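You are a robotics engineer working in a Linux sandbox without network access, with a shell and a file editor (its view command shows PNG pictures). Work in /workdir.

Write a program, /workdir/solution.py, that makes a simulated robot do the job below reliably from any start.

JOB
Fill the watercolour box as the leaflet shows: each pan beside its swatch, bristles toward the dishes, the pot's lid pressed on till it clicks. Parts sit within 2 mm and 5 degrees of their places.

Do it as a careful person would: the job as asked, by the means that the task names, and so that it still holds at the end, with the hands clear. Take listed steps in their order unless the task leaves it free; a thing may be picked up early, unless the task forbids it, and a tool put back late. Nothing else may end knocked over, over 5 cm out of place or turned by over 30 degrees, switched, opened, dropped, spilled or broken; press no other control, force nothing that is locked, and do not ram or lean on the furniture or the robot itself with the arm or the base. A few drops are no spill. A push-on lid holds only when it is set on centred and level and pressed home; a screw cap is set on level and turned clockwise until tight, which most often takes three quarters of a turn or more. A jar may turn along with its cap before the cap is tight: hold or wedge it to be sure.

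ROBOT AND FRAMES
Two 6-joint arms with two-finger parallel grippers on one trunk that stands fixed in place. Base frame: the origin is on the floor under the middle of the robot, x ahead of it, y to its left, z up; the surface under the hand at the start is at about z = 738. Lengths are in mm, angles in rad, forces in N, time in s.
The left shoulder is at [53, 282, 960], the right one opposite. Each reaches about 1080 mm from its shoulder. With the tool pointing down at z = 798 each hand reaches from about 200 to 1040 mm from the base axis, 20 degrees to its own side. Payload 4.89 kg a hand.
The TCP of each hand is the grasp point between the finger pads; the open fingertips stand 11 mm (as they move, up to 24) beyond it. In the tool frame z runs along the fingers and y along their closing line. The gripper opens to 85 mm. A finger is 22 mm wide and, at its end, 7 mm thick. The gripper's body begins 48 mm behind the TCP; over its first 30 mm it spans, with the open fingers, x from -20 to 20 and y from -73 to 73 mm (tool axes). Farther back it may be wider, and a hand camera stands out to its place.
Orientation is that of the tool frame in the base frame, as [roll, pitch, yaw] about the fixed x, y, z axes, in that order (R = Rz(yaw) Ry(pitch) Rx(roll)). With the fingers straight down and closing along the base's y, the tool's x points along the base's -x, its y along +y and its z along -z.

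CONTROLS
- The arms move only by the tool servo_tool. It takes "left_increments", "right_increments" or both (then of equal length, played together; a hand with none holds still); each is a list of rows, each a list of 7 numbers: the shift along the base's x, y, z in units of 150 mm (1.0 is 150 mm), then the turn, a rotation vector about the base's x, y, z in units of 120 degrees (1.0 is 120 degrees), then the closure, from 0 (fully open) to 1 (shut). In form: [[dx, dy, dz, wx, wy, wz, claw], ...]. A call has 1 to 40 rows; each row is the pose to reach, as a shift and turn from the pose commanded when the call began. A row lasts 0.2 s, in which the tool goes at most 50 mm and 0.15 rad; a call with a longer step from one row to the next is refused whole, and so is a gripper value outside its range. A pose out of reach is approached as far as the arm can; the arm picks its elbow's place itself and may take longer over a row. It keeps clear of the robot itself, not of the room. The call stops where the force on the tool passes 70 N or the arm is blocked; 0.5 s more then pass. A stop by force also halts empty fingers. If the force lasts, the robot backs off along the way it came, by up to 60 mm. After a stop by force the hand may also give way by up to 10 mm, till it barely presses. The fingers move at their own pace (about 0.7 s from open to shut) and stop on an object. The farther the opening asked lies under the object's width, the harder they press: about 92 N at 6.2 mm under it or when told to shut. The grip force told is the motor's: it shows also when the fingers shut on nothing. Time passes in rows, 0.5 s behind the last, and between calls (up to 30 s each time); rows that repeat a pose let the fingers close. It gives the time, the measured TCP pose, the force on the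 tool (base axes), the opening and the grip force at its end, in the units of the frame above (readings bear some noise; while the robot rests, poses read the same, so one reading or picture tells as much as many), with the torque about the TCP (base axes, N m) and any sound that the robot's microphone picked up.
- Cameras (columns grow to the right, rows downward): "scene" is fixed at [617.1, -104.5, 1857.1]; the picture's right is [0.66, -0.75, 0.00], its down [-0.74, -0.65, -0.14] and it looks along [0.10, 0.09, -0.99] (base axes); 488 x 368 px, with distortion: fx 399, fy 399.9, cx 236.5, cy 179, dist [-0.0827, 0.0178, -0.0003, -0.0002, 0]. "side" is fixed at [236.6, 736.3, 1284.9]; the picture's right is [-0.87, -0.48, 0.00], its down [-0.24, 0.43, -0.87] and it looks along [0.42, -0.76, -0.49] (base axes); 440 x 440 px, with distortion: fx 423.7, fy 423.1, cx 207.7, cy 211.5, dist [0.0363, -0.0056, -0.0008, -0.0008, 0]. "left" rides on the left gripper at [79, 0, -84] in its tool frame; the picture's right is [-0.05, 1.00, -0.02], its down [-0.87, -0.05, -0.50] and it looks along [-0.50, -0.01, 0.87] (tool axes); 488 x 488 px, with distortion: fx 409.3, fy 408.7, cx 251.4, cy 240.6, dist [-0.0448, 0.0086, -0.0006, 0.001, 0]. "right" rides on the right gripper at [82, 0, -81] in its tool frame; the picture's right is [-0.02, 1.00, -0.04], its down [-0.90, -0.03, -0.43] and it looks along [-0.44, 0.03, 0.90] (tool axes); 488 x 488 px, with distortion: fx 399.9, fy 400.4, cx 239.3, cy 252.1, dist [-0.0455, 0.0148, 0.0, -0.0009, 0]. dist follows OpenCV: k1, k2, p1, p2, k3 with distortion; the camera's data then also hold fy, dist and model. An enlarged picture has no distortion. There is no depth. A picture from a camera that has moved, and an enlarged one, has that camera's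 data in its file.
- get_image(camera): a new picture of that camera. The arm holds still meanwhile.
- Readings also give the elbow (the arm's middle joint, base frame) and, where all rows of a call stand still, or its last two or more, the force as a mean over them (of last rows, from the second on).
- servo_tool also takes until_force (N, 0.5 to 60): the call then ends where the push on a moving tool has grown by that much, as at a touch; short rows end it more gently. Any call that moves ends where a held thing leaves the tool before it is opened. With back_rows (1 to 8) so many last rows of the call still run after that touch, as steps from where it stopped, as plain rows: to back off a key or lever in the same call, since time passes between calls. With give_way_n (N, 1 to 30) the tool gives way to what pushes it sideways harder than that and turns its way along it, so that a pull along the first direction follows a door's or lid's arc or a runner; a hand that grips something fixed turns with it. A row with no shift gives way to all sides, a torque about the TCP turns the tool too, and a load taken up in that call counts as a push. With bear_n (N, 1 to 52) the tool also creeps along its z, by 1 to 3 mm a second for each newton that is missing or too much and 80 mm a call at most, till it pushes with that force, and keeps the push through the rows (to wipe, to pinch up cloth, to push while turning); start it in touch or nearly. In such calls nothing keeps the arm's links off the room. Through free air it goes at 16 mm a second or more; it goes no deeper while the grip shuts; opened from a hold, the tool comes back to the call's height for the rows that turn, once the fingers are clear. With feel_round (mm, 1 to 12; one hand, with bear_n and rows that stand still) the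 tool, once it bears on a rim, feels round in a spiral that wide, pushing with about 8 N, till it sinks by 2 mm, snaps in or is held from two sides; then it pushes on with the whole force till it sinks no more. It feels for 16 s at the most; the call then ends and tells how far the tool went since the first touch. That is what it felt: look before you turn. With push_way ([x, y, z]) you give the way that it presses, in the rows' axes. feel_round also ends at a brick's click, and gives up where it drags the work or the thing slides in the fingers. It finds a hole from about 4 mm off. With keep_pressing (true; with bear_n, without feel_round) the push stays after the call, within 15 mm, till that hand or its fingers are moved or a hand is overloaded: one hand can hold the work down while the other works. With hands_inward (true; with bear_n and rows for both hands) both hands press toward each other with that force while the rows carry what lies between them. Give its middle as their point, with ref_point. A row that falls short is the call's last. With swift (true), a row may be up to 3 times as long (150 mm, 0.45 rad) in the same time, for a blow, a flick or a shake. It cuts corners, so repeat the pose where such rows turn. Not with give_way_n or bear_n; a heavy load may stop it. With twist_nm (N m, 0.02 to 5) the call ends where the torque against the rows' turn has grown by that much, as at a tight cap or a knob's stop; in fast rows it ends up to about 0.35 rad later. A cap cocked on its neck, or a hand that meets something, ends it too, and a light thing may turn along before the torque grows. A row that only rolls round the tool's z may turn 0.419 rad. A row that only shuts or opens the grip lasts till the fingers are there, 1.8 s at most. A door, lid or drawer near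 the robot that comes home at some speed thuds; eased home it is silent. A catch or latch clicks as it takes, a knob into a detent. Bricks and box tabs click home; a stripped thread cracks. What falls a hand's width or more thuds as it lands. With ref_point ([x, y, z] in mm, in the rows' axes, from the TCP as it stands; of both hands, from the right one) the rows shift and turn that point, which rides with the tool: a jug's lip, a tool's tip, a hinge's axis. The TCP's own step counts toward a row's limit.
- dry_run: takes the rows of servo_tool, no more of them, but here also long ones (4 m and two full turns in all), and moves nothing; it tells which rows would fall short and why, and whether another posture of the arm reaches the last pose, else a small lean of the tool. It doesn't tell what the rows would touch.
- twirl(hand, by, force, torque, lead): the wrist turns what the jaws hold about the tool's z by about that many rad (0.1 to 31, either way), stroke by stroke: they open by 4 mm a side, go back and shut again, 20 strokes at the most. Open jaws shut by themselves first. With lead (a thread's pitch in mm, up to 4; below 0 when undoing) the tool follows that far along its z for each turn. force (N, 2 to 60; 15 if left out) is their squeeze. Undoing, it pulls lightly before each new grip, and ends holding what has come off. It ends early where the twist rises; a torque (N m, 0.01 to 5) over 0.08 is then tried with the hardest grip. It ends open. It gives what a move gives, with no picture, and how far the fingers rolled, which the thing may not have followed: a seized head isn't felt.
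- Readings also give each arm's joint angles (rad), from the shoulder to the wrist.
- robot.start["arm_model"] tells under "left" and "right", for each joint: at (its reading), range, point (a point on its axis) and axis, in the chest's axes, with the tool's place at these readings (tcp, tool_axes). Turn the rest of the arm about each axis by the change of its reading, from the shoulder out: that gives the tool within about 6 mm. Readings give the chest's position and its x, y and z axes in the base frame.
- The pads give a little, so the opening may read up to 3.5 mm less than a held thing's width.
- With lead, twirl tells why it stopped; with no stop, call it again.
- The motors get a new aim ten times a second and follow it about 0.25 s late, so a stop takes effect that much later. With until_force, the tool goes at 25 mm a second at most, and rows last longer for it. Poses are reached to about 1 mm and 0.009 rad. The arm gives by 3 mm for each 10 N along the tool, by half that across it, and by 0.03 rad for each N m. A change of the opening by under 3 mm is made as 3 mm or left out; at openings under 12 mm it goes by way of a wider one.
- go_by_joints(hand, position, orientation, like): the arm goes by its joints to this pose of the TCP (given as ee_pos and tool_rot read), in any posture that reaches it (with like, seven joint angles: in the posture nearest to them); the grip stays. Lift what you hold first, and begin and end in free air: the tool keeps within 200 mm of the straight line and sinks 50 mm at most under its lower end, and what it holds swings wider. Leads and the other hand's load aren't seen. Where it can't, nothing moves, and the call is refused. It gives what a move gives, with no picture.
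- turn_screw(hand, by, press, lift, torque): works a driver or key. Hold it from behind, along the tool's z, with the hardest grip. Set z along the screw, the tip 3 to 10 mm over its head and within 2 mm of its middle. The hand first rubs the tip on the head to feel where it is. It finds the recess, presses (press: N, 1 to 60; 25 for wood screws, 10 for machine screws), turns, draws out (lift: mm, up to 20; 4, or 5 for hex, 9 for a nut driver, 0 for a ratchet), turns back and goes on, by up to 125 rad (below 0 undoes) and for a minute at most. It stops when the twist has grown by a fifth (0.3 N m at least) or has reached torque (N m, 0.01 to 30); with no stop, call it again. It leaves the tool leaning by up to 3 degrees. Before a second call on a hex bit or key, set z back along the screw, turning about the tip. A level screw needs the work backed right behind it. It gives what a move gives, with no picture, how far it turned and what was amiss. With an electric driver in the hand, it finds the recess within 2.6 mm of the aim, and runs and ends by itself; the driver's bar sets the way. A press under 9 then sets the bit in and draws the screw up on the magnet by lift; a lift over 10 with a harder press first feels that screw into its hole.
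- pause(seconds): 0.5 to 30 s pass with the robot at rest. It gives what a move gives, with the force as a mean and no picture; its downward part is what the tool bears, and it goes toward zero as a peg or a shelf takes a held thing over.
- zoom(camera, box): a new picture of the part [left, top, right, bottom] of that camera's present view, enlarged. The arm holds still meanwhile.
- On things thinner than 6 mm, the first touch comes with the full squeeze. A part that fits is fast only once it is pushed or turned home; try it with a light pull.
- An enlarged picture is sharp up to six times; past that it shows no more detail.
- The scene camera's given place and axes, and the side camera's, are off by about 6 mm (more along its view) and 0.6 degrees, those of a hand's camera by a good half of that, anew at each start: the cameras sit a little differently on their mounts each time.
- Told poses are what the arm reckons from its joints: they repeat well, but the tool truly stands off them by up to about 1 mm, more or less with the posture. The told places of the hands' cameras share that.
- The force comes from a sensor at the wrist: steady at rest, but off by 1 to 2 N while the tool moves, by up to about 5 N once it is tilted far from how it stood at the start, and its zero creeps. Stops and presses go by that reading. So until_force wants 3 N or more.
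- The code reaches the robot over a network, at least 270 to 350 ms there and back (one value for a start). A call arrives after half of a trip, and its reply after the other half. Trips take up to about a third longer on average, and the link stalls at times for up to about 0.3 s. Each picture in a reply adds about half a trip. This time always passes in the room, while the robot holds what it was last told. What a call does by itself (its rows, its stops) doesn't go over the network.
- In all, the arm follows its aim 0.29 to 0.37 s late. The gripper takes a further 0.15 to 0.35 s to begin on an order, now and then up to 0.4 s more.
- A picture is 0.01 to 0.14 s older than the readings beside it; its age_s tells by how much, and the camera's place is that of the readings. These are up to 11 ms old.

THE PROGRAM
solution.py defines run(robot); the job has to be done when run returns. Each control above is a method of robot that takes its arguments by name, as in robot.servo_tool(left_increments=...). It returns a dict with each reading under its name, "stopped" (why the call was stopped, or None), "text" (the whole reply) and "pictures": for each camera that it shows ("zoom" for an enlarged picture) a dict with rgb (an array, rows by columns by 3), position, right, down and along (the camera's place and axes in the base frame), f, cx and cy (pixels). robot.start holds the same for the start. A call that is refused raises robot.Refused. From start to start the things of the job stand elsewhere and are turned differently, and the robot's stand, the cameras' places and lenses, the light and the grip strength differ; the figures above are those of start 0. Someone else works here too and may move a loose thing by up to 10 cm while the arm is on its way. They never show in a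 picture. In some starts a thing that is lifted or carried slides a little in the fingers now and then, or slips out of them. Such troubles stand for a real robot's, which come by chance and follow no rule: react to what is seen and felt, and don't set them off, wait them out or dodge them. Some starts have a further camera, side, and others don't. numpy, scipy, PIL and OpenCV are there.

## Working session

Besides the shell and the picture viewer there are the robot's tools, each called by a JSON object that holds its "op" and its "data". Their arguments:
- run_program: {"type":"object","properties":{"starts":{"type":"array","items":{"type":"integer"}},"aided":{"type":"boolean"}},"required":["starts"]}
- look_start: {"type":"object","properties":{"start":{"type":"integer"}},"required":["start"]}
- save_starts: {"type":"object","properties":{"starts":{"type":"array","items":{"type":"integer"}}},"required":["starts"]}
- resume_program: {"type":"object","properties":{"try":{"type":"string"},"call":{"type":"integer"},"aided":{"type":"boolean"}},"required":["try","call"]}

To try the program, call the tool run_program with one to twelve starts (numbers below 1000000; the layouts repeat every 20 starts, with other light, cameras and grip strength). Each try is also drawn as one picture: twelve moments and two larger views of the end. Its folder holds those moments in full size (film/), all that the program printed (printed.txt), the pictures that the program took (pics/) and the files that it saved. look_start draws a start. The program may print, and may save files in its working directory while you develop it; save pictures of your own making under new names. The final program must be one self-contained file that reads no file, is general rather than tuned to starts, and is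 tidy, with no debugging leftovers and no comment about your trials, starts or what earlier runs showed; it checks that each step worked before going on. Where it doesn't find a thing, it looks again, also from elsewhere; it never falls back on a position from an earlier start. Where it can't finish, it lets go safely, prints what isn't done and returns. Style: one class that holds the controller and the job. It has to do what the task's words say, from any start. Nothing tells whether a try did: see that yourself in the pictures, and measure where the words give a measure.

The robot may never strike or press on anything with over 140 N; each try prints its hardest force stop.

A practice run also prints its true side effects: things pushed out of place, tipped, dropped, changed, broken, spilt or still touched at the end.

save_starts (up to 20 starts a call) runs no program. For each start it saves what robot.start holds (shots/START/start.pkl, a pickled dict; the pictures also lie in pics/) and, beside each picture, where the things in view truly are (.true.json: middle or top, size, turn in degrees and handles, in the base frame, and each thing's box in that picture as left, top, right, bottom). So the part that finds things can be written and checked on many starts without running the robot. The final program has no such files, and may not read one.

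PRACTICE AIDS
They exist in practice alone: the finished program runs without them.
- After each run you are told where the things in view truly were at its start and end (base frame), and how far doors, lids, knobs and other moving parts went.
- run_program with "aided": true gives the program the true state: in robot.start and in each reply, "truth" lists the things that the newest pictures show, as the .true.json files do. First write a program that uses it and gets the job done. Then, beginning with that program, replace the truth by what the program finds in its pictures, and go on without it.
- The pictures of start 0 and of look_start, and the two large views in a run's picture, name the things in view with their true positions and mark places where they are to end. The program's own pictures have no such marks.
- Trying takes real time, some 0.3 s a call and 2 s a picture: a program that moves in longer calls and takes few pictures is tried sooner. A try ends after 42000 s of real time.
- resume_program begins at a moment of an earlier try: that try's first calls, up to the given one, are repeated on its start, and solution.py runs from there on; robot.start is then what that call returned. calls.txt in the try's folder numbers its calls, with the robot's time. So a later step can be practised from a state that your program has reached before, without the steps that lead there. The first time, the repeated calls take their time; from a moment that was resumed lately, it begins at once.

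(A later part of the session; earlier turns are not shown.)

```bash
            return [(pose @ turn(0, 0, k * np.pi / 4), self.half(kind) * [1, 0.414, 1])
                    for k in range(4)]
        return [(pose, self.half(kind))]

    def levels(self):
        """The heights of the table, the mat and the box's top."""
        mat = self.box[2, 3] + BOX_SPAN[0][2] * self.scale
        return mat - MAT_THICKNESS * self.scale, mat, self.box[2, 3]

    def ground(self):
        """The table, the mat and the box as solids."""
        table, mat, _ = self.levels()
        return [block(np.eye(4), (150, -900, table - 60), (1400, 900, table)),
                block(self.mat.frame, (*self.mat.low, table - 20), (*self.mat.high, mat)),
                block(self.box, *BOX_SPAN, self.scale)]

    def leaflet(self):
        """The leaflet, which leans back behind the mat, as a solid with some margin."""
        middle = (self.mat.low[1] + self.mat.high[1]) / 2
        foot = self.mat.frame @ shift(self.mat.high[0] + 18, middle, self.levels()[0])
        return block(foot @ turn(0, 29 * DEG, 0), (0, -216, 0), (30, 216, 315))

    def obstacles(self, but=None):
        """Everything on the table as solids, except one part and what is held."""
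        if self.mat is None:
            return []
        solids = self.ground() + [self.leaflet()]
        solids += [block(self.box, *span, self.scale) for span in REST_SPANS]
        for part in self.parts:
            if part is not but and not (self.held and self.held.part is part):
                solids += self.body(part.kind, part.pose)
        return solids

    @staticmethod
    def lowest(solids, frame=np.eye(4)):
        return min((frame @ pose)[2, 3] - np.abs((frame @ pose)[2, :3]) @ half
                   for pose, half in solids)

    @staticmethod
    def gap(solids, others, frame=np.eye(4)):
        """The least clearance between two sets of solids by separating axes; < 0 in overlap."""
        if not others:
            return np.inf
        poses, halves = frame @ np.array([s[0] for s in solids]), np.array([s[1] for s in solids])
        poses2, halves2 = np.array([s[0] for s in others]), np.array([s[1] for s in others])
        apart = poses2[None, :, :3, 3] - poses[:, None, :3, 3]
        rough = norm(apart, axis=2) - norm(halves, axis=1)[:, None] - norm(halves2, axis=1)
        i, j = np.nonzero(rough <= max(60, rough.min()))
        own, other = poses[i, :3, :3].transpose(0, 2, 1), poses2[j, :3, :3].transpose(0, 2, 1)
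        crossed = np.cross(own[:, :, None], other[:, None]).reshape(-1, 9, 3)
        axes = np.concatenate([own, other, crossed], axis=1)
        usable, axes = norm(axes, axis=2) > 0.01, unit(axes)
        spans = np.concatenate([own * halves[i, :, None], other * halves2[j, :, None]], axis=1)
        gaps = (np.abs(axes @ apart[i, j, :, None])[..., 0]
                - np.abs(axes @ spans.transpose(0, 2, 1)).sum(2))
        return np.where(usable, gaps, -np.inf).max(1).min()

    @staticmethod
    def hidden(eye, points, solids):
        """Which points lie in or behind one of the solids, seen from the eye."""
        covered = np.zeros(len(points), bool)
        for pose, half in solids:
            origin = (eye - pose[:3, 3]) @ pose[:3, :3]
            rays = pose[:3, :3].T @ (points - eye).T + 1e-9
            one, two = (-half - origin)[:, None] / rays, (half - origin)[:, None] / rays
            enter, leave = np.minimum(one, two).max(0), np.maximum(one, two).min(0)
            covered |= (enter < leave) & (enter < 1) & (leave > 0)
        return covered

E
cat > src/c_see.py <<'E'
    # ------------------------------------------------------------------ pictures

    def make_view(self, picture, hand=None):
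        told = shift(*picture["position"])
        told[:3, :3] = np.transpose([picture["right"], picture["down"], picture["along"]])
        smooth = cv2.GaussianBlur(np.float32(picture["rgb"]), (0, 0), 1, sigmaY=2)
        grain = np.median(norm(np.gradient(smooth, axis=1), axis=2))
        view = SimpleNamespace(
            rgb=np.asarray(picture["rgb"]), hand=hand, told=told, pose=told, fingers=[],
            focal=np.array([picture["f"], picture.get("fy", picture["f"])]),
            centre=np.array([picture["cx"], picture["cy"]]) - 0.5,
            dist=picture.get("dist", np.zeros(5)), faint=max(1.2, 2.5 * grain))
        if hand:
            view.pose = shift(*self.arm_error[hand]) @ told @ self.mount_error[hand]
            solids = self.fingers(self.reading[hand + "_width"])
            solids.append(block(np.eye(4), (-20, -73, -78), (22, 73, -44)))
            view.fingers = [(self.tool(hand) @ pose, half + 0.7) for pose, half in solids]
        return view

    @staticmethod
    def project(view, points):
        """The pixels at which points appear."""
        local = (points - view.pose[:3, 3]) @ view.pose[:3, :3]
        depth = np.maximum(local[..., 2], 1)
        x, y = np.clip(local[..., 0] / depth, -1.1, 1.1), np.clip(local[..., 1] / depth, -1.1, 1.1)
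        k1, k2, p1, p2, k3 = view.dist
        r = x * x + y * y
        gain = 1 + r * (k1 + r * (k2 + r * k3))
        bent = (x * gain + 2 * p1 * x * y + p2 * (r + 2 * x * x),
                y * gain + 2 * p2 * x * y + p1 * (r + 2 * y * y))
        return np.stack(bent, axis=-1) * view.focal + view.centre

    def shows(self, view, points, solids=()):
        """Which points are in the picture and not covered by the fingers or the solids."""
        pixels = self.project(view, points)
        inside = ((pixels > 4) & (pixels < np.array(view.rgb.shape[1::-1]) - 5)).all(1)
        inside[inside] = ~self.hidden(view.pose[:3, 3], points[inside], [*view.fingers, *solids])
        return inside

    @staticmethod
    def sample(image, pixels):
        return cv2.remap(np.float32(image), np.float32(pixels), None, cv2.INTER_LINEAR,
                         borderMode=cv2.BORDER_REPLICATE)

    def colour(self, view, points, solids=()):
        """The median colour at the points, or None if most of them are out of sight."""
        seen = self.shows(view, points, solids)
        if seen.mean() < 0.4:
            return None
        return np.median(self.sample(view.rgb, self.project(view, points[seen])[None])[0], axis=0)

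    def snap(self, hand, points=None):
        """A picture from the hand's camera, enlarged on the points if there are any."""
        if points is None:
            return self.make_view(self.robot.get_image(camera=hand)["pictures"][hand], hand)
        lens = self.lens[hand]
        lens.pose = self.tool(hand) @ self.mount[hand] @ self.mount_error[hand]
        limit = np.array(lens.rgb.shape[1::-1])
        pixels = np.clip(self.project(lens, points), 0, limit)
        size = int(np.clip(np.ptp(pixels, axis=0).max(), limit.min() / 4, limit.min()))
        corner = np.clip((pixels.min(0) + pixels.max(0) - size) / 2, 0, limit - size).astype(int)
        reply = self.robot.zoom(camera=hand, box=[*corner.tolist(), *(corner + size).tolist()])
        return self.make_view(reply["pictures"]["zoom"], hand)

    def vantage(self, hand, point, distance, yaw=0.0, lean=0.0, sway=0.0):
        """A free tool pose from which the camera sees the point, or None.

        The fingers lean away from the arm's base (further where the reach asks for it) and
        sway to the side."""
        out = self.outward(hand, point)
        sight = unit(self.mount[hand][:3, 2] + [0.15, 0, 0])
        target = self.mount[hand][:3, 3] + distance * sight
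        solids, obstacles = self.gripper(hand, WIDE) + self.load(hand), self.obstacles()
        for tilt in np.arange(lean, 42 * DEG, 6 * DEG):
            tipped = turn(*(np.cross(out, [0, 0, 1]) * tilt + out * sway))
            pose = shift(*point) @ tipped @ turn(0, 0, yaw) @ DOWN @ shift(*-target)
            if self.posture(hand, pose, 0.3) is not None and self.gap(solids, obstacles, pose) > 15:
                return pose
        return None

    def look(self, hand, point, distance, yaw=0.0, lean=0.0, sway=0.0, frame=None):
        """Go and take a picture of a point; returns a list with that view, or an empty one."""
        pose = self.vantage(hand, point, distance, yaw, lean, sway)
        if pose is None:
            return []
        self.make_room(hand)
        if not self.load(hand):
            self.opening[hand] = WIDE
        self.travel(hand, pose)
        return [self.snap(hand, frame)]

    # ------------------------------------------------------------------ edge models

    @staticmethod
    def segment(start, end, spacing):
        """Points along a straight edge, each followed by the edge's direction."""
        start, run = np.array(start, float), np.subtract(end, start)
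        count = max(2, int(norm(run) / spacing))
        shares = (np.arange(count)[:, None] + 1) / (count + 1)
        return np.hstack([start + shares * run, np.tile(unit(run), (count, 1))])

    def rectangle(self, middle, half_x, half_y, spacing):
        corners = np.add(middle, [(half_x, half_y, 0), (-half_x, half_y, 0),
                                  (-half_x, -half_y, 0), (half_x, -half_y, 0)])
        return [self.segment(corners[i - 1], corners[i], spacing) for i in range(4)]

    def cuboid(self, low, high, eye, spacing):
        """The edges of a cuboid that border on a face turned to the eye."""
        bounds, edges = np.array([low, high], float), []
        facing = np.array([eye < bounds[0], eye > bounds[1]])
        for axis, i, j in product(range(3), (0, 1), (0, 1)):
            if facing[i, axis - 1] or facing[j, axis - 2]:
                ends = bounds.copy()
                ends[:, axis - 1], ends[:, axis - 2] = bounds[i, axis - 1], bounds[j, axis - 2]
                edges.append(self.segment(*ends, spacing))
        return edges

    def box_edges(self):
        edges = self.rectangle((0, -40, -0.3), 84.8, 140, 10)
        for x in (SWATCH_X, -SWATCH_X):
            edges += self.rectangle((x, 0, LABEL_HEIGHT), 6, 84, 8)
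            for y in CELLS:
                edges += self.rectangle((x, y, LABEL_HEIGHT), 4.7, 10.4, 3)
        return edges

    def pan_edges(self, eye):
        edges = self.cuboid((-15.5, -10, -6.1), (15.5, 10, 7.1), eye, 2)
        if eye[2] > 0.25 * norm(eye):
            for edge in self.rectangle((0, 0, 7.1), 14.25, 8.75, 2):
                outside = np.cross(edge[0, 3:], [0, 0, 1])
                if outside @ (eye - edge[0, :3]) < 0:
                    edge[:, 2] += 0.7
                edges.append(edge)
        return edges

    def rail_edges(self, eye):
        edges = self.cuboid((-19.9, -88, -6), (19.9, 88, 6.9), eye, 6)
        for y in CELLS if eye[2] > 7 else ():
            edges += self.rectangle((0, y, 6.9), 16.1, 10.6, 5)
        return edges

    @staticmethod
    def brush_edges(eye):
        """Both flanks, the two ends of the ferrule and the butt; the bristles point to -y."""
        stations = [-82.3, -74, -66, -60.1, -40.1, -29, 69, 80.5, 82.3]
        radii = [0.2, 2.4, 3.5, 3.0, 3.85, 4.95, 5.0, 3.2, 1.5]
        front = unit(eye * [1, 0, 1])
        side, along = np.cross(front, [0, 1, 0]), np.array([0, 1.0, 0])
        y = np.arange(-78, 80, 3.0)[:, None]
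        radius = np.interp(y, stations, radii)
        slope = np.interp(y + 0.5, stations, radii) - np.interp(y - 0.5, stations, radii)
        edges = [np.hstack([y * along + way * radius * side, unit(along + way * slope * side)])
                 for way in (1, -1)]
        arc = np.linspace(-0.7, 0.7, 10)[:, None]
        butt = -2.2 if eye[1] > 82 else 2.2
        for y, radius in ((-60.1, 3.0), (-40.1, 3.85), (82, butt)):
            edges.append(np.hstack([y * along + radius * (np.cos(arc) * front + np.sin(arc) * side),
                                    np.cos(arc) * side - np.sin(arc) * front]))
        return edges

    def round_edges(self, kind, eye):
        radius, _, height = HALF[kind]
        arc = np.linspace(0, 2 * np.pi, 56, endpoint=False)
        ring = np.stack([np.cos(arc), np.sin(arc), 0 * arc, -np.sin(arc), np.cos(arc), 0 * arc], 1)
        front = ring[:, :3] @ eye > radius
        foot = {"dish": 1.4, "pot": 0.8, "lid": 0.3}[kind] - height
        mouth = -height if kind == "lid" else height

        def circle(size, z):
            return ring * [size, size, 1, 1, 1, 1] + [0, 0, z, 0, 0, 0]

        edges = [circle(radius, z)[front | (eye[2] / z > 1)] for z in (height - 0.1, foot)]
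        if eye[2] / mouth > 1:
            edges.append(circle(radius - 2.1, mouth))
        if norm(eye[:2]) > 2 * radius:
            for way in (1, -1):
                angle = np.arctan2(eye[1], eye[0]) + way * np.arccos(radius / norm(eye[:2]))
                x, y = radius * np.cos(angle), radius * np.sin(angle)
                edges.append(self.segment((x, y, foot), (x, y, height), 3))
        return edges

    def edges(self, kind, pose, eye):
        """Points and directions of the edges that a thing at this pose shows to the eye."""
        local = apply(inv(pose), eye) / self.scale
        if kind == "box":
            edges = self.box_edges()
        elif kind in ROUND:
            edges = self.round_edges(kind, local)
        else:
            edges = {"pan": self.pan_edges, "rail": self.rail_edges,
                     "brush": self.brush_edges}[kind](local)
        edges = np.vstack(edges)
        points, ways = apply(pose, edges[:, :3] * self.scale), edges[:, 3:] @ pose[:3, :3].T
        across = norm(np.cross(ways, unit(points - eye)), axis=1) > 0.3
        return points[across], ways[across]

    # ------------------------------------------------------------------ fitting

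    def trace(self, kind, pose, view, reach, solids):
        """For each point of the model's edges, the picture's edges within reach across it."""
        eye = view.pose[:3, 3]
        points, ways = self.edges(kind, pose, eye)
        seen = self.shows(view, points, solids)
        if seen.sum() < 12:
            return None
        points, ways = points[seen], ways[seen]
        pixels = self.project(view, points)
        along = unit(self.project(view, points + 0.1 * ways) - pixels)
        across = along[:, ::-1] * [1, -1]
        normals = unit(np.cross(ways, points - eye))
        gain = ((self.project(view, points + 0.1 * normals) - pixels) * across).sum(1) / 0.1
        count = int(reach * np.median(np.abs(gain))) + 5
        steps = np.arange(-count, count + 1)
        beside = np.linspace(-1, 1, 5) * np.clip(np.median(np.abs(gain)), 2, 5)
        grid = (pixels[:, None, None] + beside[:, None, None] * along[:, None, None]
                + steps[:, None] * across[:, None, None])
        patch = self.sample(view.rgb, grid.reshape(-1, len(steps), 2)).reshape(*grid.shape[:3], 3)
        slope = norm(ndimage.gaussian_filter1d(patch.mean(1), 0.8, axis=1, order=1), axis=2)
        drift = np.tensordot(patch, beside / (beside @ beside), (1, 0))
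        drift = norm(ndimage.gaussian_filter1d(drift, 0.8, axis=1), axis=2)
        before, after = np.roll(slope, 1, 1), np.roll(slope, -1, 1)
        crest = ((slope > before) & (slope >= after) & (slope > 2.2 * drift)
                 & (slope > 0.22 * ndimage.maximum_filter1d(slope, 9, axis=1)))
        crest[:, [0, -1]] = False
        strength = crest * slope ** 3 / (slope ** 3 + view.faint ** 3)
        found = steps + crest * 0.5 * (after - before) / np.maximum(2 * slope - before - after, 1e-6)
        best = np.argsort(-strength * (1 - 0.3 * np.abs(steps) / count), axis=1)[:, :5]
        found, strength = np.take_along_axis(found, best, 1), np.take_along_axis(strength, best, 1)
        return SimpleNamespace(
            points=points, normals=normals, offsets=found / gain[:, None], strength=strength,
            blur=np.hypot(0.25, 0.55 / gain), pixels=pixels, across=across, gain=gain)

    def fit(self, kind, guess, views, spread, axes=np.eye(3), solids=()):
        """Fit a thing's edges to the views, from many starts round a guess.

        The spread tells how far off the guess may be, along and about the axes. The result has
        the pose, the share of the edges that were found and the evidence that they add up to."""
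        basis = np.kron(np.eye(2), axes) * spread
        pose, total, matched = guess, np.zeros(6), np.zeros(1)
        size = 120 if kind == "box" else max(HALF[kind])
        extent = max(spread[:3]) + 0.5 * size * max(spread[3:])
        for share, starts in ((1, 40), (0.35, 24), (0, 1)):
            reach = 1.6 * share * extent + 0.8
            traces = [self.trace(kind, pose, view, reach, solids) for view in views]
            traces = [trace for trace in traces if trace]
            if not traces:
                return SimpleNamespace(kind=kind, pose=guess, support=0.0, evidence=0.0)
            points, normals, offsets, strength, blur = (
                np.concatenate([getattr(trace, name) for trace in traces]).astype(np.float32)
                for name in ("points", "normals", "offsets", "strength", "blur"))
            rates = np.hstack([normals, np.cross(points - pose[:3, 3], normals)]) @ basis
            squares = (rates[:, :, None] * rates[:, None]).reshape(-1, 36)
            steps = self.random.normal(0, 0.55 * share, (starts, 6))
            steps[:2] = 0
            widths = reach * np.resize([0.08, 0.3, 0.18], starts)[:, None]
            for fade in (1, 1, 0.7, 0.5, 0.35, 0.2, 0.1, 0, 0):
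                width = np.float32(np.maximum(blur, fade * widths))
                moved = np.float32(steps @ rates.T)
                misses = offsets.T[:, None] - moved
                votes = strength.T[:, None] * np.exp(-np.minimum(0.5 * (misses / width) ** 2, 15))
                matched = votes.max(0)
                wanted = moved + (votes ** 2 * misses).sum(0) / ((votes ** 2).sum(0) + 1e-20)
                weights = matched / (2 * width) ** 2
                steps = np.linalg.solve((weights @ squares).reshape(-1, 6, 6) + np.eye(6),
                                        ((weights * wanted) @ rates - total)[..., None])[..., 0]
            best = np.argmax(matched.sum(1) - 2 * ((total + steps) ** 2).sum(1))
            pose, total, matched = nudged(pose, basis @ steps[best]), total + steps[best], matched[best]
        return SimpleNamespace(kind=kind, pose=pose, support=float(matched.mean()),
                               evidence=float((matched - 0.4).sum()))

    def edge_map(self, view, height, cell):
        """The picture's edges laid on a level plane, as complex numbers of twice their angle."""
        def plane(xs, ys):
            return np.stack(np.broadcast_arrays(xs[:, None], ys[None], height), axis=-1)

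        rough = plane(np.arange(230, 1150, 8.0), np.arange(-720, 720, 8.0))
        solids = [self.leaflet()] if self.mat else []
        seen = self.shows(view, rough.reshape(-1, 3), solids).reshape(rough.shape[:2])
        seen &= unit(view.pose[:3, 3] - rough)[..., 2] > 0.55
        if seen.sum() < 9:
            return None
        low, high = rough[seen].min(0), rough[seen].max(0)
        grid = plane(np.arange(low[0] - 8, high[0] + 8, cell), np.arange(low[1] - 8, high[1] + 8, cell))
        fineness = cell * view.focal[0] / (view.pose[2, 3] - height)
        smooth = cv2.GaussianBlur(np.float32(view.rgb), (0, 0), 0.4 * fineness)
        flat = cv2.GaussianBlur(self.sample(smooth, self.project(view, grid)), (0, 0), 0.7)
        field = ((np.gradient(flat, axis=0) + 1j * np.gradient(flat, axis=1)) ** 2).sum(2)
        field /= ndimage.maximum_filter(np.abs(field), 5) + view.faint ** 2
        index = (grid[..., 1::-1] - rough[0, 0, 1::-1]) / 8
        return grid, np.complex64(field * (self.sample(seen, index) > 0.9))

    def spot(self, kind, resting, view, cell=1.25):
        """Where the view shows the outline of a thing that rests so: (score, pose), best first."""
        points, ways = self.edges(kind, resting, resting[:3, 3] + [0, 0, 1000])
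        mapped = self.edge_map(view, np.median(points[:, 2]), cell)
        if mapped is None:
            return []
        grid, field = mapped
        spots, ways = (points[:, 0] + 1j * points[:, 1]) / cell, ways[:, 0] + 1j * ways[:, 1]
        radius = np.abs(spots).max()
        shape = [fft.next_fast_len(int(n + radius) + 2) for n in field.shape]
        spectrum = fft.fft2(ndimage.gaussian_filter(field, 0.7), shape)
        span = 2 * np.pi if kind in ("box", "brush") else np.pi
        upright = kind in ROUND and abs(resting[2, 2]) > 0.9
        yaws = [0.0] if upright else np.arange(0, span, 2.2 / radius)
        scores, angles = np.zeros(field.shape), np.zeros(field.shape)
        for yaw in yaws:
            turned, stencil = -spots * np.exp(1j * yaw), np.zeros(shape, np.complex64)
            np.add.at(stencil, (np.rint(turned.real).astype(int), np.rint(turned.imag).astype(int)),
                      -np.conj(ways * np.exp(1j * yaw)) ** 2 / len(spots))
            score = fft.ifft2(spectrum * fft.fft2(stencil)).real[:len(field), :field.shape[1]]
            angles[score > scores] = yaw
            scores = np.maximum(scores, score)
        peaks = (scores == ndimage.maximum_filter(scores, int(15 / cell))) & (scores > 0.15)
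        return sorted(((score, shift(*point[:2], 0) @ turn(0, 0, yaw) @ resting) for score, point, yaw
                       in zip(scores[peaks], grid[peaks], angles[peaks])), key=lambda hit: -hit[0])

E
cat > src/d_box.py <<'E'
    # ------------------------------------------------------------------ the box

    def box_in(self, view, guess):
        """The box as one uncalibrated view shows it near a guess or anywhere else, or None."""
        spread = [8, 8, 12, 0.01, 0.01, 0.03]
        found = self.fit("box", guess, [view], spread)
        for rise in (0, -18, 18):
            if found.support < 0.6:
                for _, pose in self.spot("box", shift(0, 0, guess[2, 3] + rise), view, 2.5)[:2]:
                    found = max(found, self.fit("box", pose, [view], spread),
                                key=lambda result: result.evidence)
        return found.pose if found.support >= 0.6 and found.evidence > 40 else None

    def find_box(self):
        """Find the box roughly: where the scene camera suggests it, else along the table."""
        height = TABLE_GUESS + 27 if self.box is None else self.box[2, 3]
        scene = self.make_view(self.robot.get_image(camera="scene")["pictures"]["scene"])
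        guesses = [pose for _, pose in self.spot("box", shift(0, 0, height), scene, 4.0)[:1]]
        guesses += [shift(x, y, height) for x in (700, 560) for y in (0, 200, -200)]
        for guess in guesses:
            hand = self.held.hand if self.held else "left" if guess[1, 3] > -100 else "right"
            point = np.minimum(guess[:3, 3], [820, np.inf, np.inf])
            for view in self.look(hand, point, 320, lean=10 * DEG):
                pose = self.box_in(view, guess)
                if pose is not None:
                    return pose
        raise RuntimeError("the box was not found")

    def calibration_views(self, hand):
        """Pictures of the box from many sides, each with the edge points matched in it."""
        shots = []
        for yaw, lean, sway, distance in ((0, 8, 0, 300), (0, 28, 0, 210), (-50, 0, 22, 230),
                                          (-100, 20, 0, 270), (-90, -12, -12, 200),
                                          (0, -18, 0, 220), (50, 0, -22, 230),
                                          (100, 20, 0, 270), (90, -12, 12, 200)):
            for view in self.look(hand, self.box[:3, 3], distance, yaw * DEG, lean * DEG, sway * DEG):
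                pose = self.box_in(view, self.box)
                if pose is None:
                    continue
                trace = self.trace("box", pose, view, 1.0, [])
                votes = trace.strength * np.exp(-0.5 * (trace.offsets / trace.blur[:, None]) ** 2)
                offsets = trace.offsets[np.arange(len(votes)), votes.argmax(1)]
                model = apply(inv(pose), trace.points) / self.scale
                good = (votes.max(1) > 0.3) & (model[:, 2] > 0)
                pixels = trace.pixels + (offsets * trace.gain)[:, None] * trace.across
                shots.append((view, model[good], pixels[good],
                              (trace.across / trace.gain[:, None])[good]))
        if len(shots) < 5:
            raise RuntimeError(f"the {hand} camera saw too little of the box")
        return shots

    def calibrate(self):
        """Measure the box's pose and scale, the cameras' mounts and the arms' disagreement."""
        self.box = self.find_box()
        yaw = np.arctan2(self.box[1, 0], self.box[0, 0])
        self.assume_mat()
        shots = self.calibration_views("left") + self.calibration_views("right")

        def misses(values):
            self.box = shift(*values[:3]) @ turn(0, 0, values[3])
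            self.scale = values[4]
            for hand, error in zip(SIDE, values[8:].reshape(2, 6)):
                self.arm_error[hand] = SIDE[hand] * values[5:8]
                self.mount_error[hand] = nudged(np.eye(4), error)
            rows = [values[5:8], values[8:] * np.tile(np.repeat([0.15, 90], 3), 2)]
            for view, model, pixels, across in shots:
                view.pose = shift(*self.arm_error[view.hand]) @ view.told @ self.mount_error[view.hand]
                seen = self.project(view, apply(self.box, model * self.scale))
                rows.append(((seen - pixels) * across).sum(1))
            return np.concatenate(rows)

        values = np.r_[self.box[:3, 3], yaw, self.scale, np.zeros(15)]
        values = least_squares(misses, values, x_scale="jac").x
        scatter = np.std(misses(values))
        print(f"box at {self.box[:3, 3].round(1)}, turned {values[3] / DEG:.2f} deg, "
              f"scale {self.scale:.4f}, scatter {scatter:.2f} mm")
        if scatter > 0.6:
            raise RuntimeError("the views of the box disagree")
        self.assume_mat()
        return [shot[0] for shot in shots]

    def assume_mat(self):
        """Until its edges are measured, the mat is taken to lie evenly round the box."""
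        yaw = np.arctan2(self.box[1, 0], self.box[0, 0])
        frame = shift(*self.box[:2, 3], 0) @ turn(0, 0, yaw) @ shift(0, -40 * self.scale, 0)
        half = np.array([162, 400]) * self.scale
        self.mat = SimpleNamespace(frame=frame, low=-half, high=half)

    def sweep(self, sides=SIDE, stagger=0):
        """Overlapping pictures of the table round the box."""
        views = []
        for hand in sides:
            for column, y in enumerate((60, 200, 320, 440)):
                rows = (-280, -170, -60, 50, 160)[:3 if column == 0 else 5]
                for x in rows[::1 if column % 2 else -1]:
                    point = apply(self.mat.frame, [x - stagger, (y + stagger) * SIDE[hand],
                                                   self.levels()[1]])
                    views += self.look(hand, point, 290, lean=-6 * DEG)
        return views

E
cat > dev/hook.py <<'E'


import pickle as _pk, time as _time, traceback as _tb
class _Rec:
    def __init__(s, robot):
        s._r = robot; s.start = robot.start; s.Refused = robot.Refused; s.log = []
    def __getattr__(s, name):
        def call(**k):
            r = getattr(s._r, name)(**k)
            q = dict(r); q['pictures'] = {c: {**p, 'rgb': cv2.imencode('.png', p['rgb'])[1]} for c, p in r.get('pictures', {}).items()}
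            s.log.append((name, k, q))
            return r
        return call
def run(robot):
    np.set_printoptions(suppress=True, precision=2, linewidth=170)
    rec = _Rec(robot); job = BoxFiller(rec); job.keep = {}
    try:
        _main(job)
    except Exception:
        print(_tb.format_exc())
    finally:
        st = {k: v for k, v in job.__dict__.items() if k != 'robot' and not callable(v)}
        _pk.dump((robot.start, rec.log, st), open('log.pkl', 'wb'))
        print('cpu', _time.process_time())
E
cat > dev/main_survey.py <<'E'
def _main(j):
    for h in SIDE: j.park(h)
    j.keep['cal'] = j.calibrate()
    print(j.arm_error, [between(np.eye(4), j.mount_error[h])*[1,1,1,57,57,57] for h in SIDE], j.reading['t'], _time.process_time())
    j.keep['sweep'] = j.sweep(('right','left'))
    print(len(j.keep['sweep']))
E
cat > dev/build.py <<'E'
import sys,glob
s=''.join(open(f).read() for f in sorted(glob.glob('/workdir/src/*.py')))
open('/workdir/dev/sol.py','w').write(s)
if len(sys.argv)>1 and sys.argv[1]=='lib': sys.exit()
if len(sys.argv)>1: s+=open('/workdir/dev/hook.py').read()+open(f'/workdir/dev/main_{sys.argv[1]}.py').read()
compile(s,'solution.py','exec'); open('/workdir/solution.py','w').write(s)
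E
cat > dev/main_s1.py <<'E'
def _main(j):
    for h in SIDE: j.park(h)
    j.keep['cal'] = j.calibrate()
    print(j.arm_error, [between(np.eye(4), j.mount_error[h])*[1,1,1,57,57,57] for h in SIDE], j.reading['t'], _time.process_time())
    j.keep['sweep'] = j.sweep(('right','left'))
    h='left'
    j.travel(h, shift(600,200,900)@DOWN)
    sv=j.make_view(j.robot.start['pictures']['side']); u,v=j.project(sv,np.array([600,200,990.]))
    j.robot.zoom(camera='side',box=[int(max(0,u-110)),int(max(0,v-110)),int(min(440,u+110)),int(min(440,v+110))])
    out=[]
    for jn in (0,4,5,6):
        q0=j.posture(h,j.tool(h)); T0,pts,ax=j.chain(h,q0); S=j.tool(h); prev=T0
        Jm=np.cross(ax[jn],T0[:3,3]-pts[jn]); row=[]
        for k in (1,2,3,4,5,6,7,6,5,4,3,2,1,0):
            q=q0.copy(); q[jn]+=k*.001; T=j.chain(h,q)[0]
            j.play(h,[nudged(j.tool(h),between(prev,T))]); prev=T
            d=between(S,j.tool(h)); row.append(1000*(d[3:]@ax[6] if jn==6 else d[:3]@Jm/(Jm@Jm)))
        print(jn,np.round(row,1))
E
python3 dev/build.py s1; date
```

```text
/dev/vda        252G  1.7G   80G   2% /
66
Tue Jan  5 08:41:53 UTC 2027
```

{"op": "run_program", "data": {"starts": [1]}}

```text
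start 1: the program ran to its end; ended at 268 s after 173 calls; force stops 0; side effects: none; picture: runs/008_start1/film.png
truly, at the start (base frame, mm): pan rail middle [952.0, 240.0, 753.0], turned -110.0 degrees; pan rail middle [838.0, 187.0, 753.0], turned 77.0 degrees; blue paint pan middle [801.0, -310.0, 754.0], turned 134.0 degrees; red paint pan middle [656.0, -227.0, 754.0], turned -39.0 degrees; black paint pan middle [718.0, -423.0, 754.0], turned -48.0 degrees; beige paint pan middle [709.0, -522.0, 744.0], turned 105.0 degrees; yellow paint pan middle [680.0, -317.0, 754.0], turned 118.0 degrees; teal paint pan middle [654.0, -385.0, 754.0], turned -16.0 degrees; pink paint pan middle [852.0, -418.0, 754.0], turned -83.0 degrees; brown paint pan middle [740.0, -455.0, 754.0], turned 42.0 degrees; green paint pan middle [754.0, -270.0, 754.0], turned 149.0 degrees; grey paint pan middle [741.0, -336.0, 754.0], turned 89.0 degrees; orange paint pan middle [819.0, -471.0, 754.0], turned -16.0 degrees; purple paint pan middle [801.0, -364.0, 754.0], turned 19.0 degrees; paint dish middle [881.0, -318.0, 756.0], turned -8.0 degrees; paint dish middle [916.0, -418.0, 756.0], turned -175.0 degrees
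truly, at the end (base frame, mm): pan rail middle [952.0, 240.0, 753.0], turned -110.0 degrees; pan rail middle [838.0, 187.0, 753.0], turned 77.0 degrees; blue paint pan middle [801.0, -310.0, 754.0], turned 134.0 degrees; red paint pan middle [656.0, -227.0, 754.0], turned -39.0 degrees; black paint pan middle [718.0, -423.0, 754.0], turned -48.0 degrees; beige paint pan middle [709.0, -522.0, 744.0], turned 105.0 degrees; yellow paint pan middle [680.0, -317.0, 754.0], turned 118.0 degrees; teal paint pan middle [654.0, -385.0, 754.0], turned -16.0 degrees; pink paint pan middle [852.0, -418.0, 754.0], turned -83.0 degrees; brown paint pan middle [740.0, -455.0, 754.0], turned 42.0 degrees; green paint pan middle [754.0, -270.0, 754.0], turned 149.0 degrees; grey paint pan middle [741.0, -336.0, 754.0], turned 89.0 degrees; orange paint pan middle [819.0, -471.0, 754.0], turned -16.0 degrees; purple paint pan middle [801.0, -364.0, 754.0], turned 19.0 degrees; paint dish middle [881.0, -318.0, 756.0], turned -8.0 degrees; paint dish middle [916.0, -418.0, 756.0], turned -175.0 degrees
box at [790.3 -61.  763.6], turned -1.34 deg, scale 0.9661, scatter 0.53 mm
{'left': array([-0.03, -0.34,  0.08]), 'right': array([ 0.03,  0.34, -0.08])} [array([ 3.68,  4.48,  6.2 , -0.16, -0.01, -0.4 ]), array([ 4.07, -0.05,  2.66,  0.19, -0.29, -0.17])] 89.5 2.812456635
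0 [ 1.5  1.3  3.3  3.2  4.7  4.7  6.3  6.3  5.   5.   3.2  1.2  1.2 -0.1]
4 [3.2 3.5 3.5 3.3 3.2 6.2 6.6 6.6 6.6 4.8 4.7 4.7 1.2 0.9]
5 [0.  0.  0.  0.  5.2 4.7 4.3 4.3 4.3 4.3 0.1 0.5 0.5 0.5]
6 [0.  0.  8.2 8.2 8.2 8.2 8.2 8.2 8.2 8.2 8.2 8.2 8.2 8.2]
cpu 4.328000097
```

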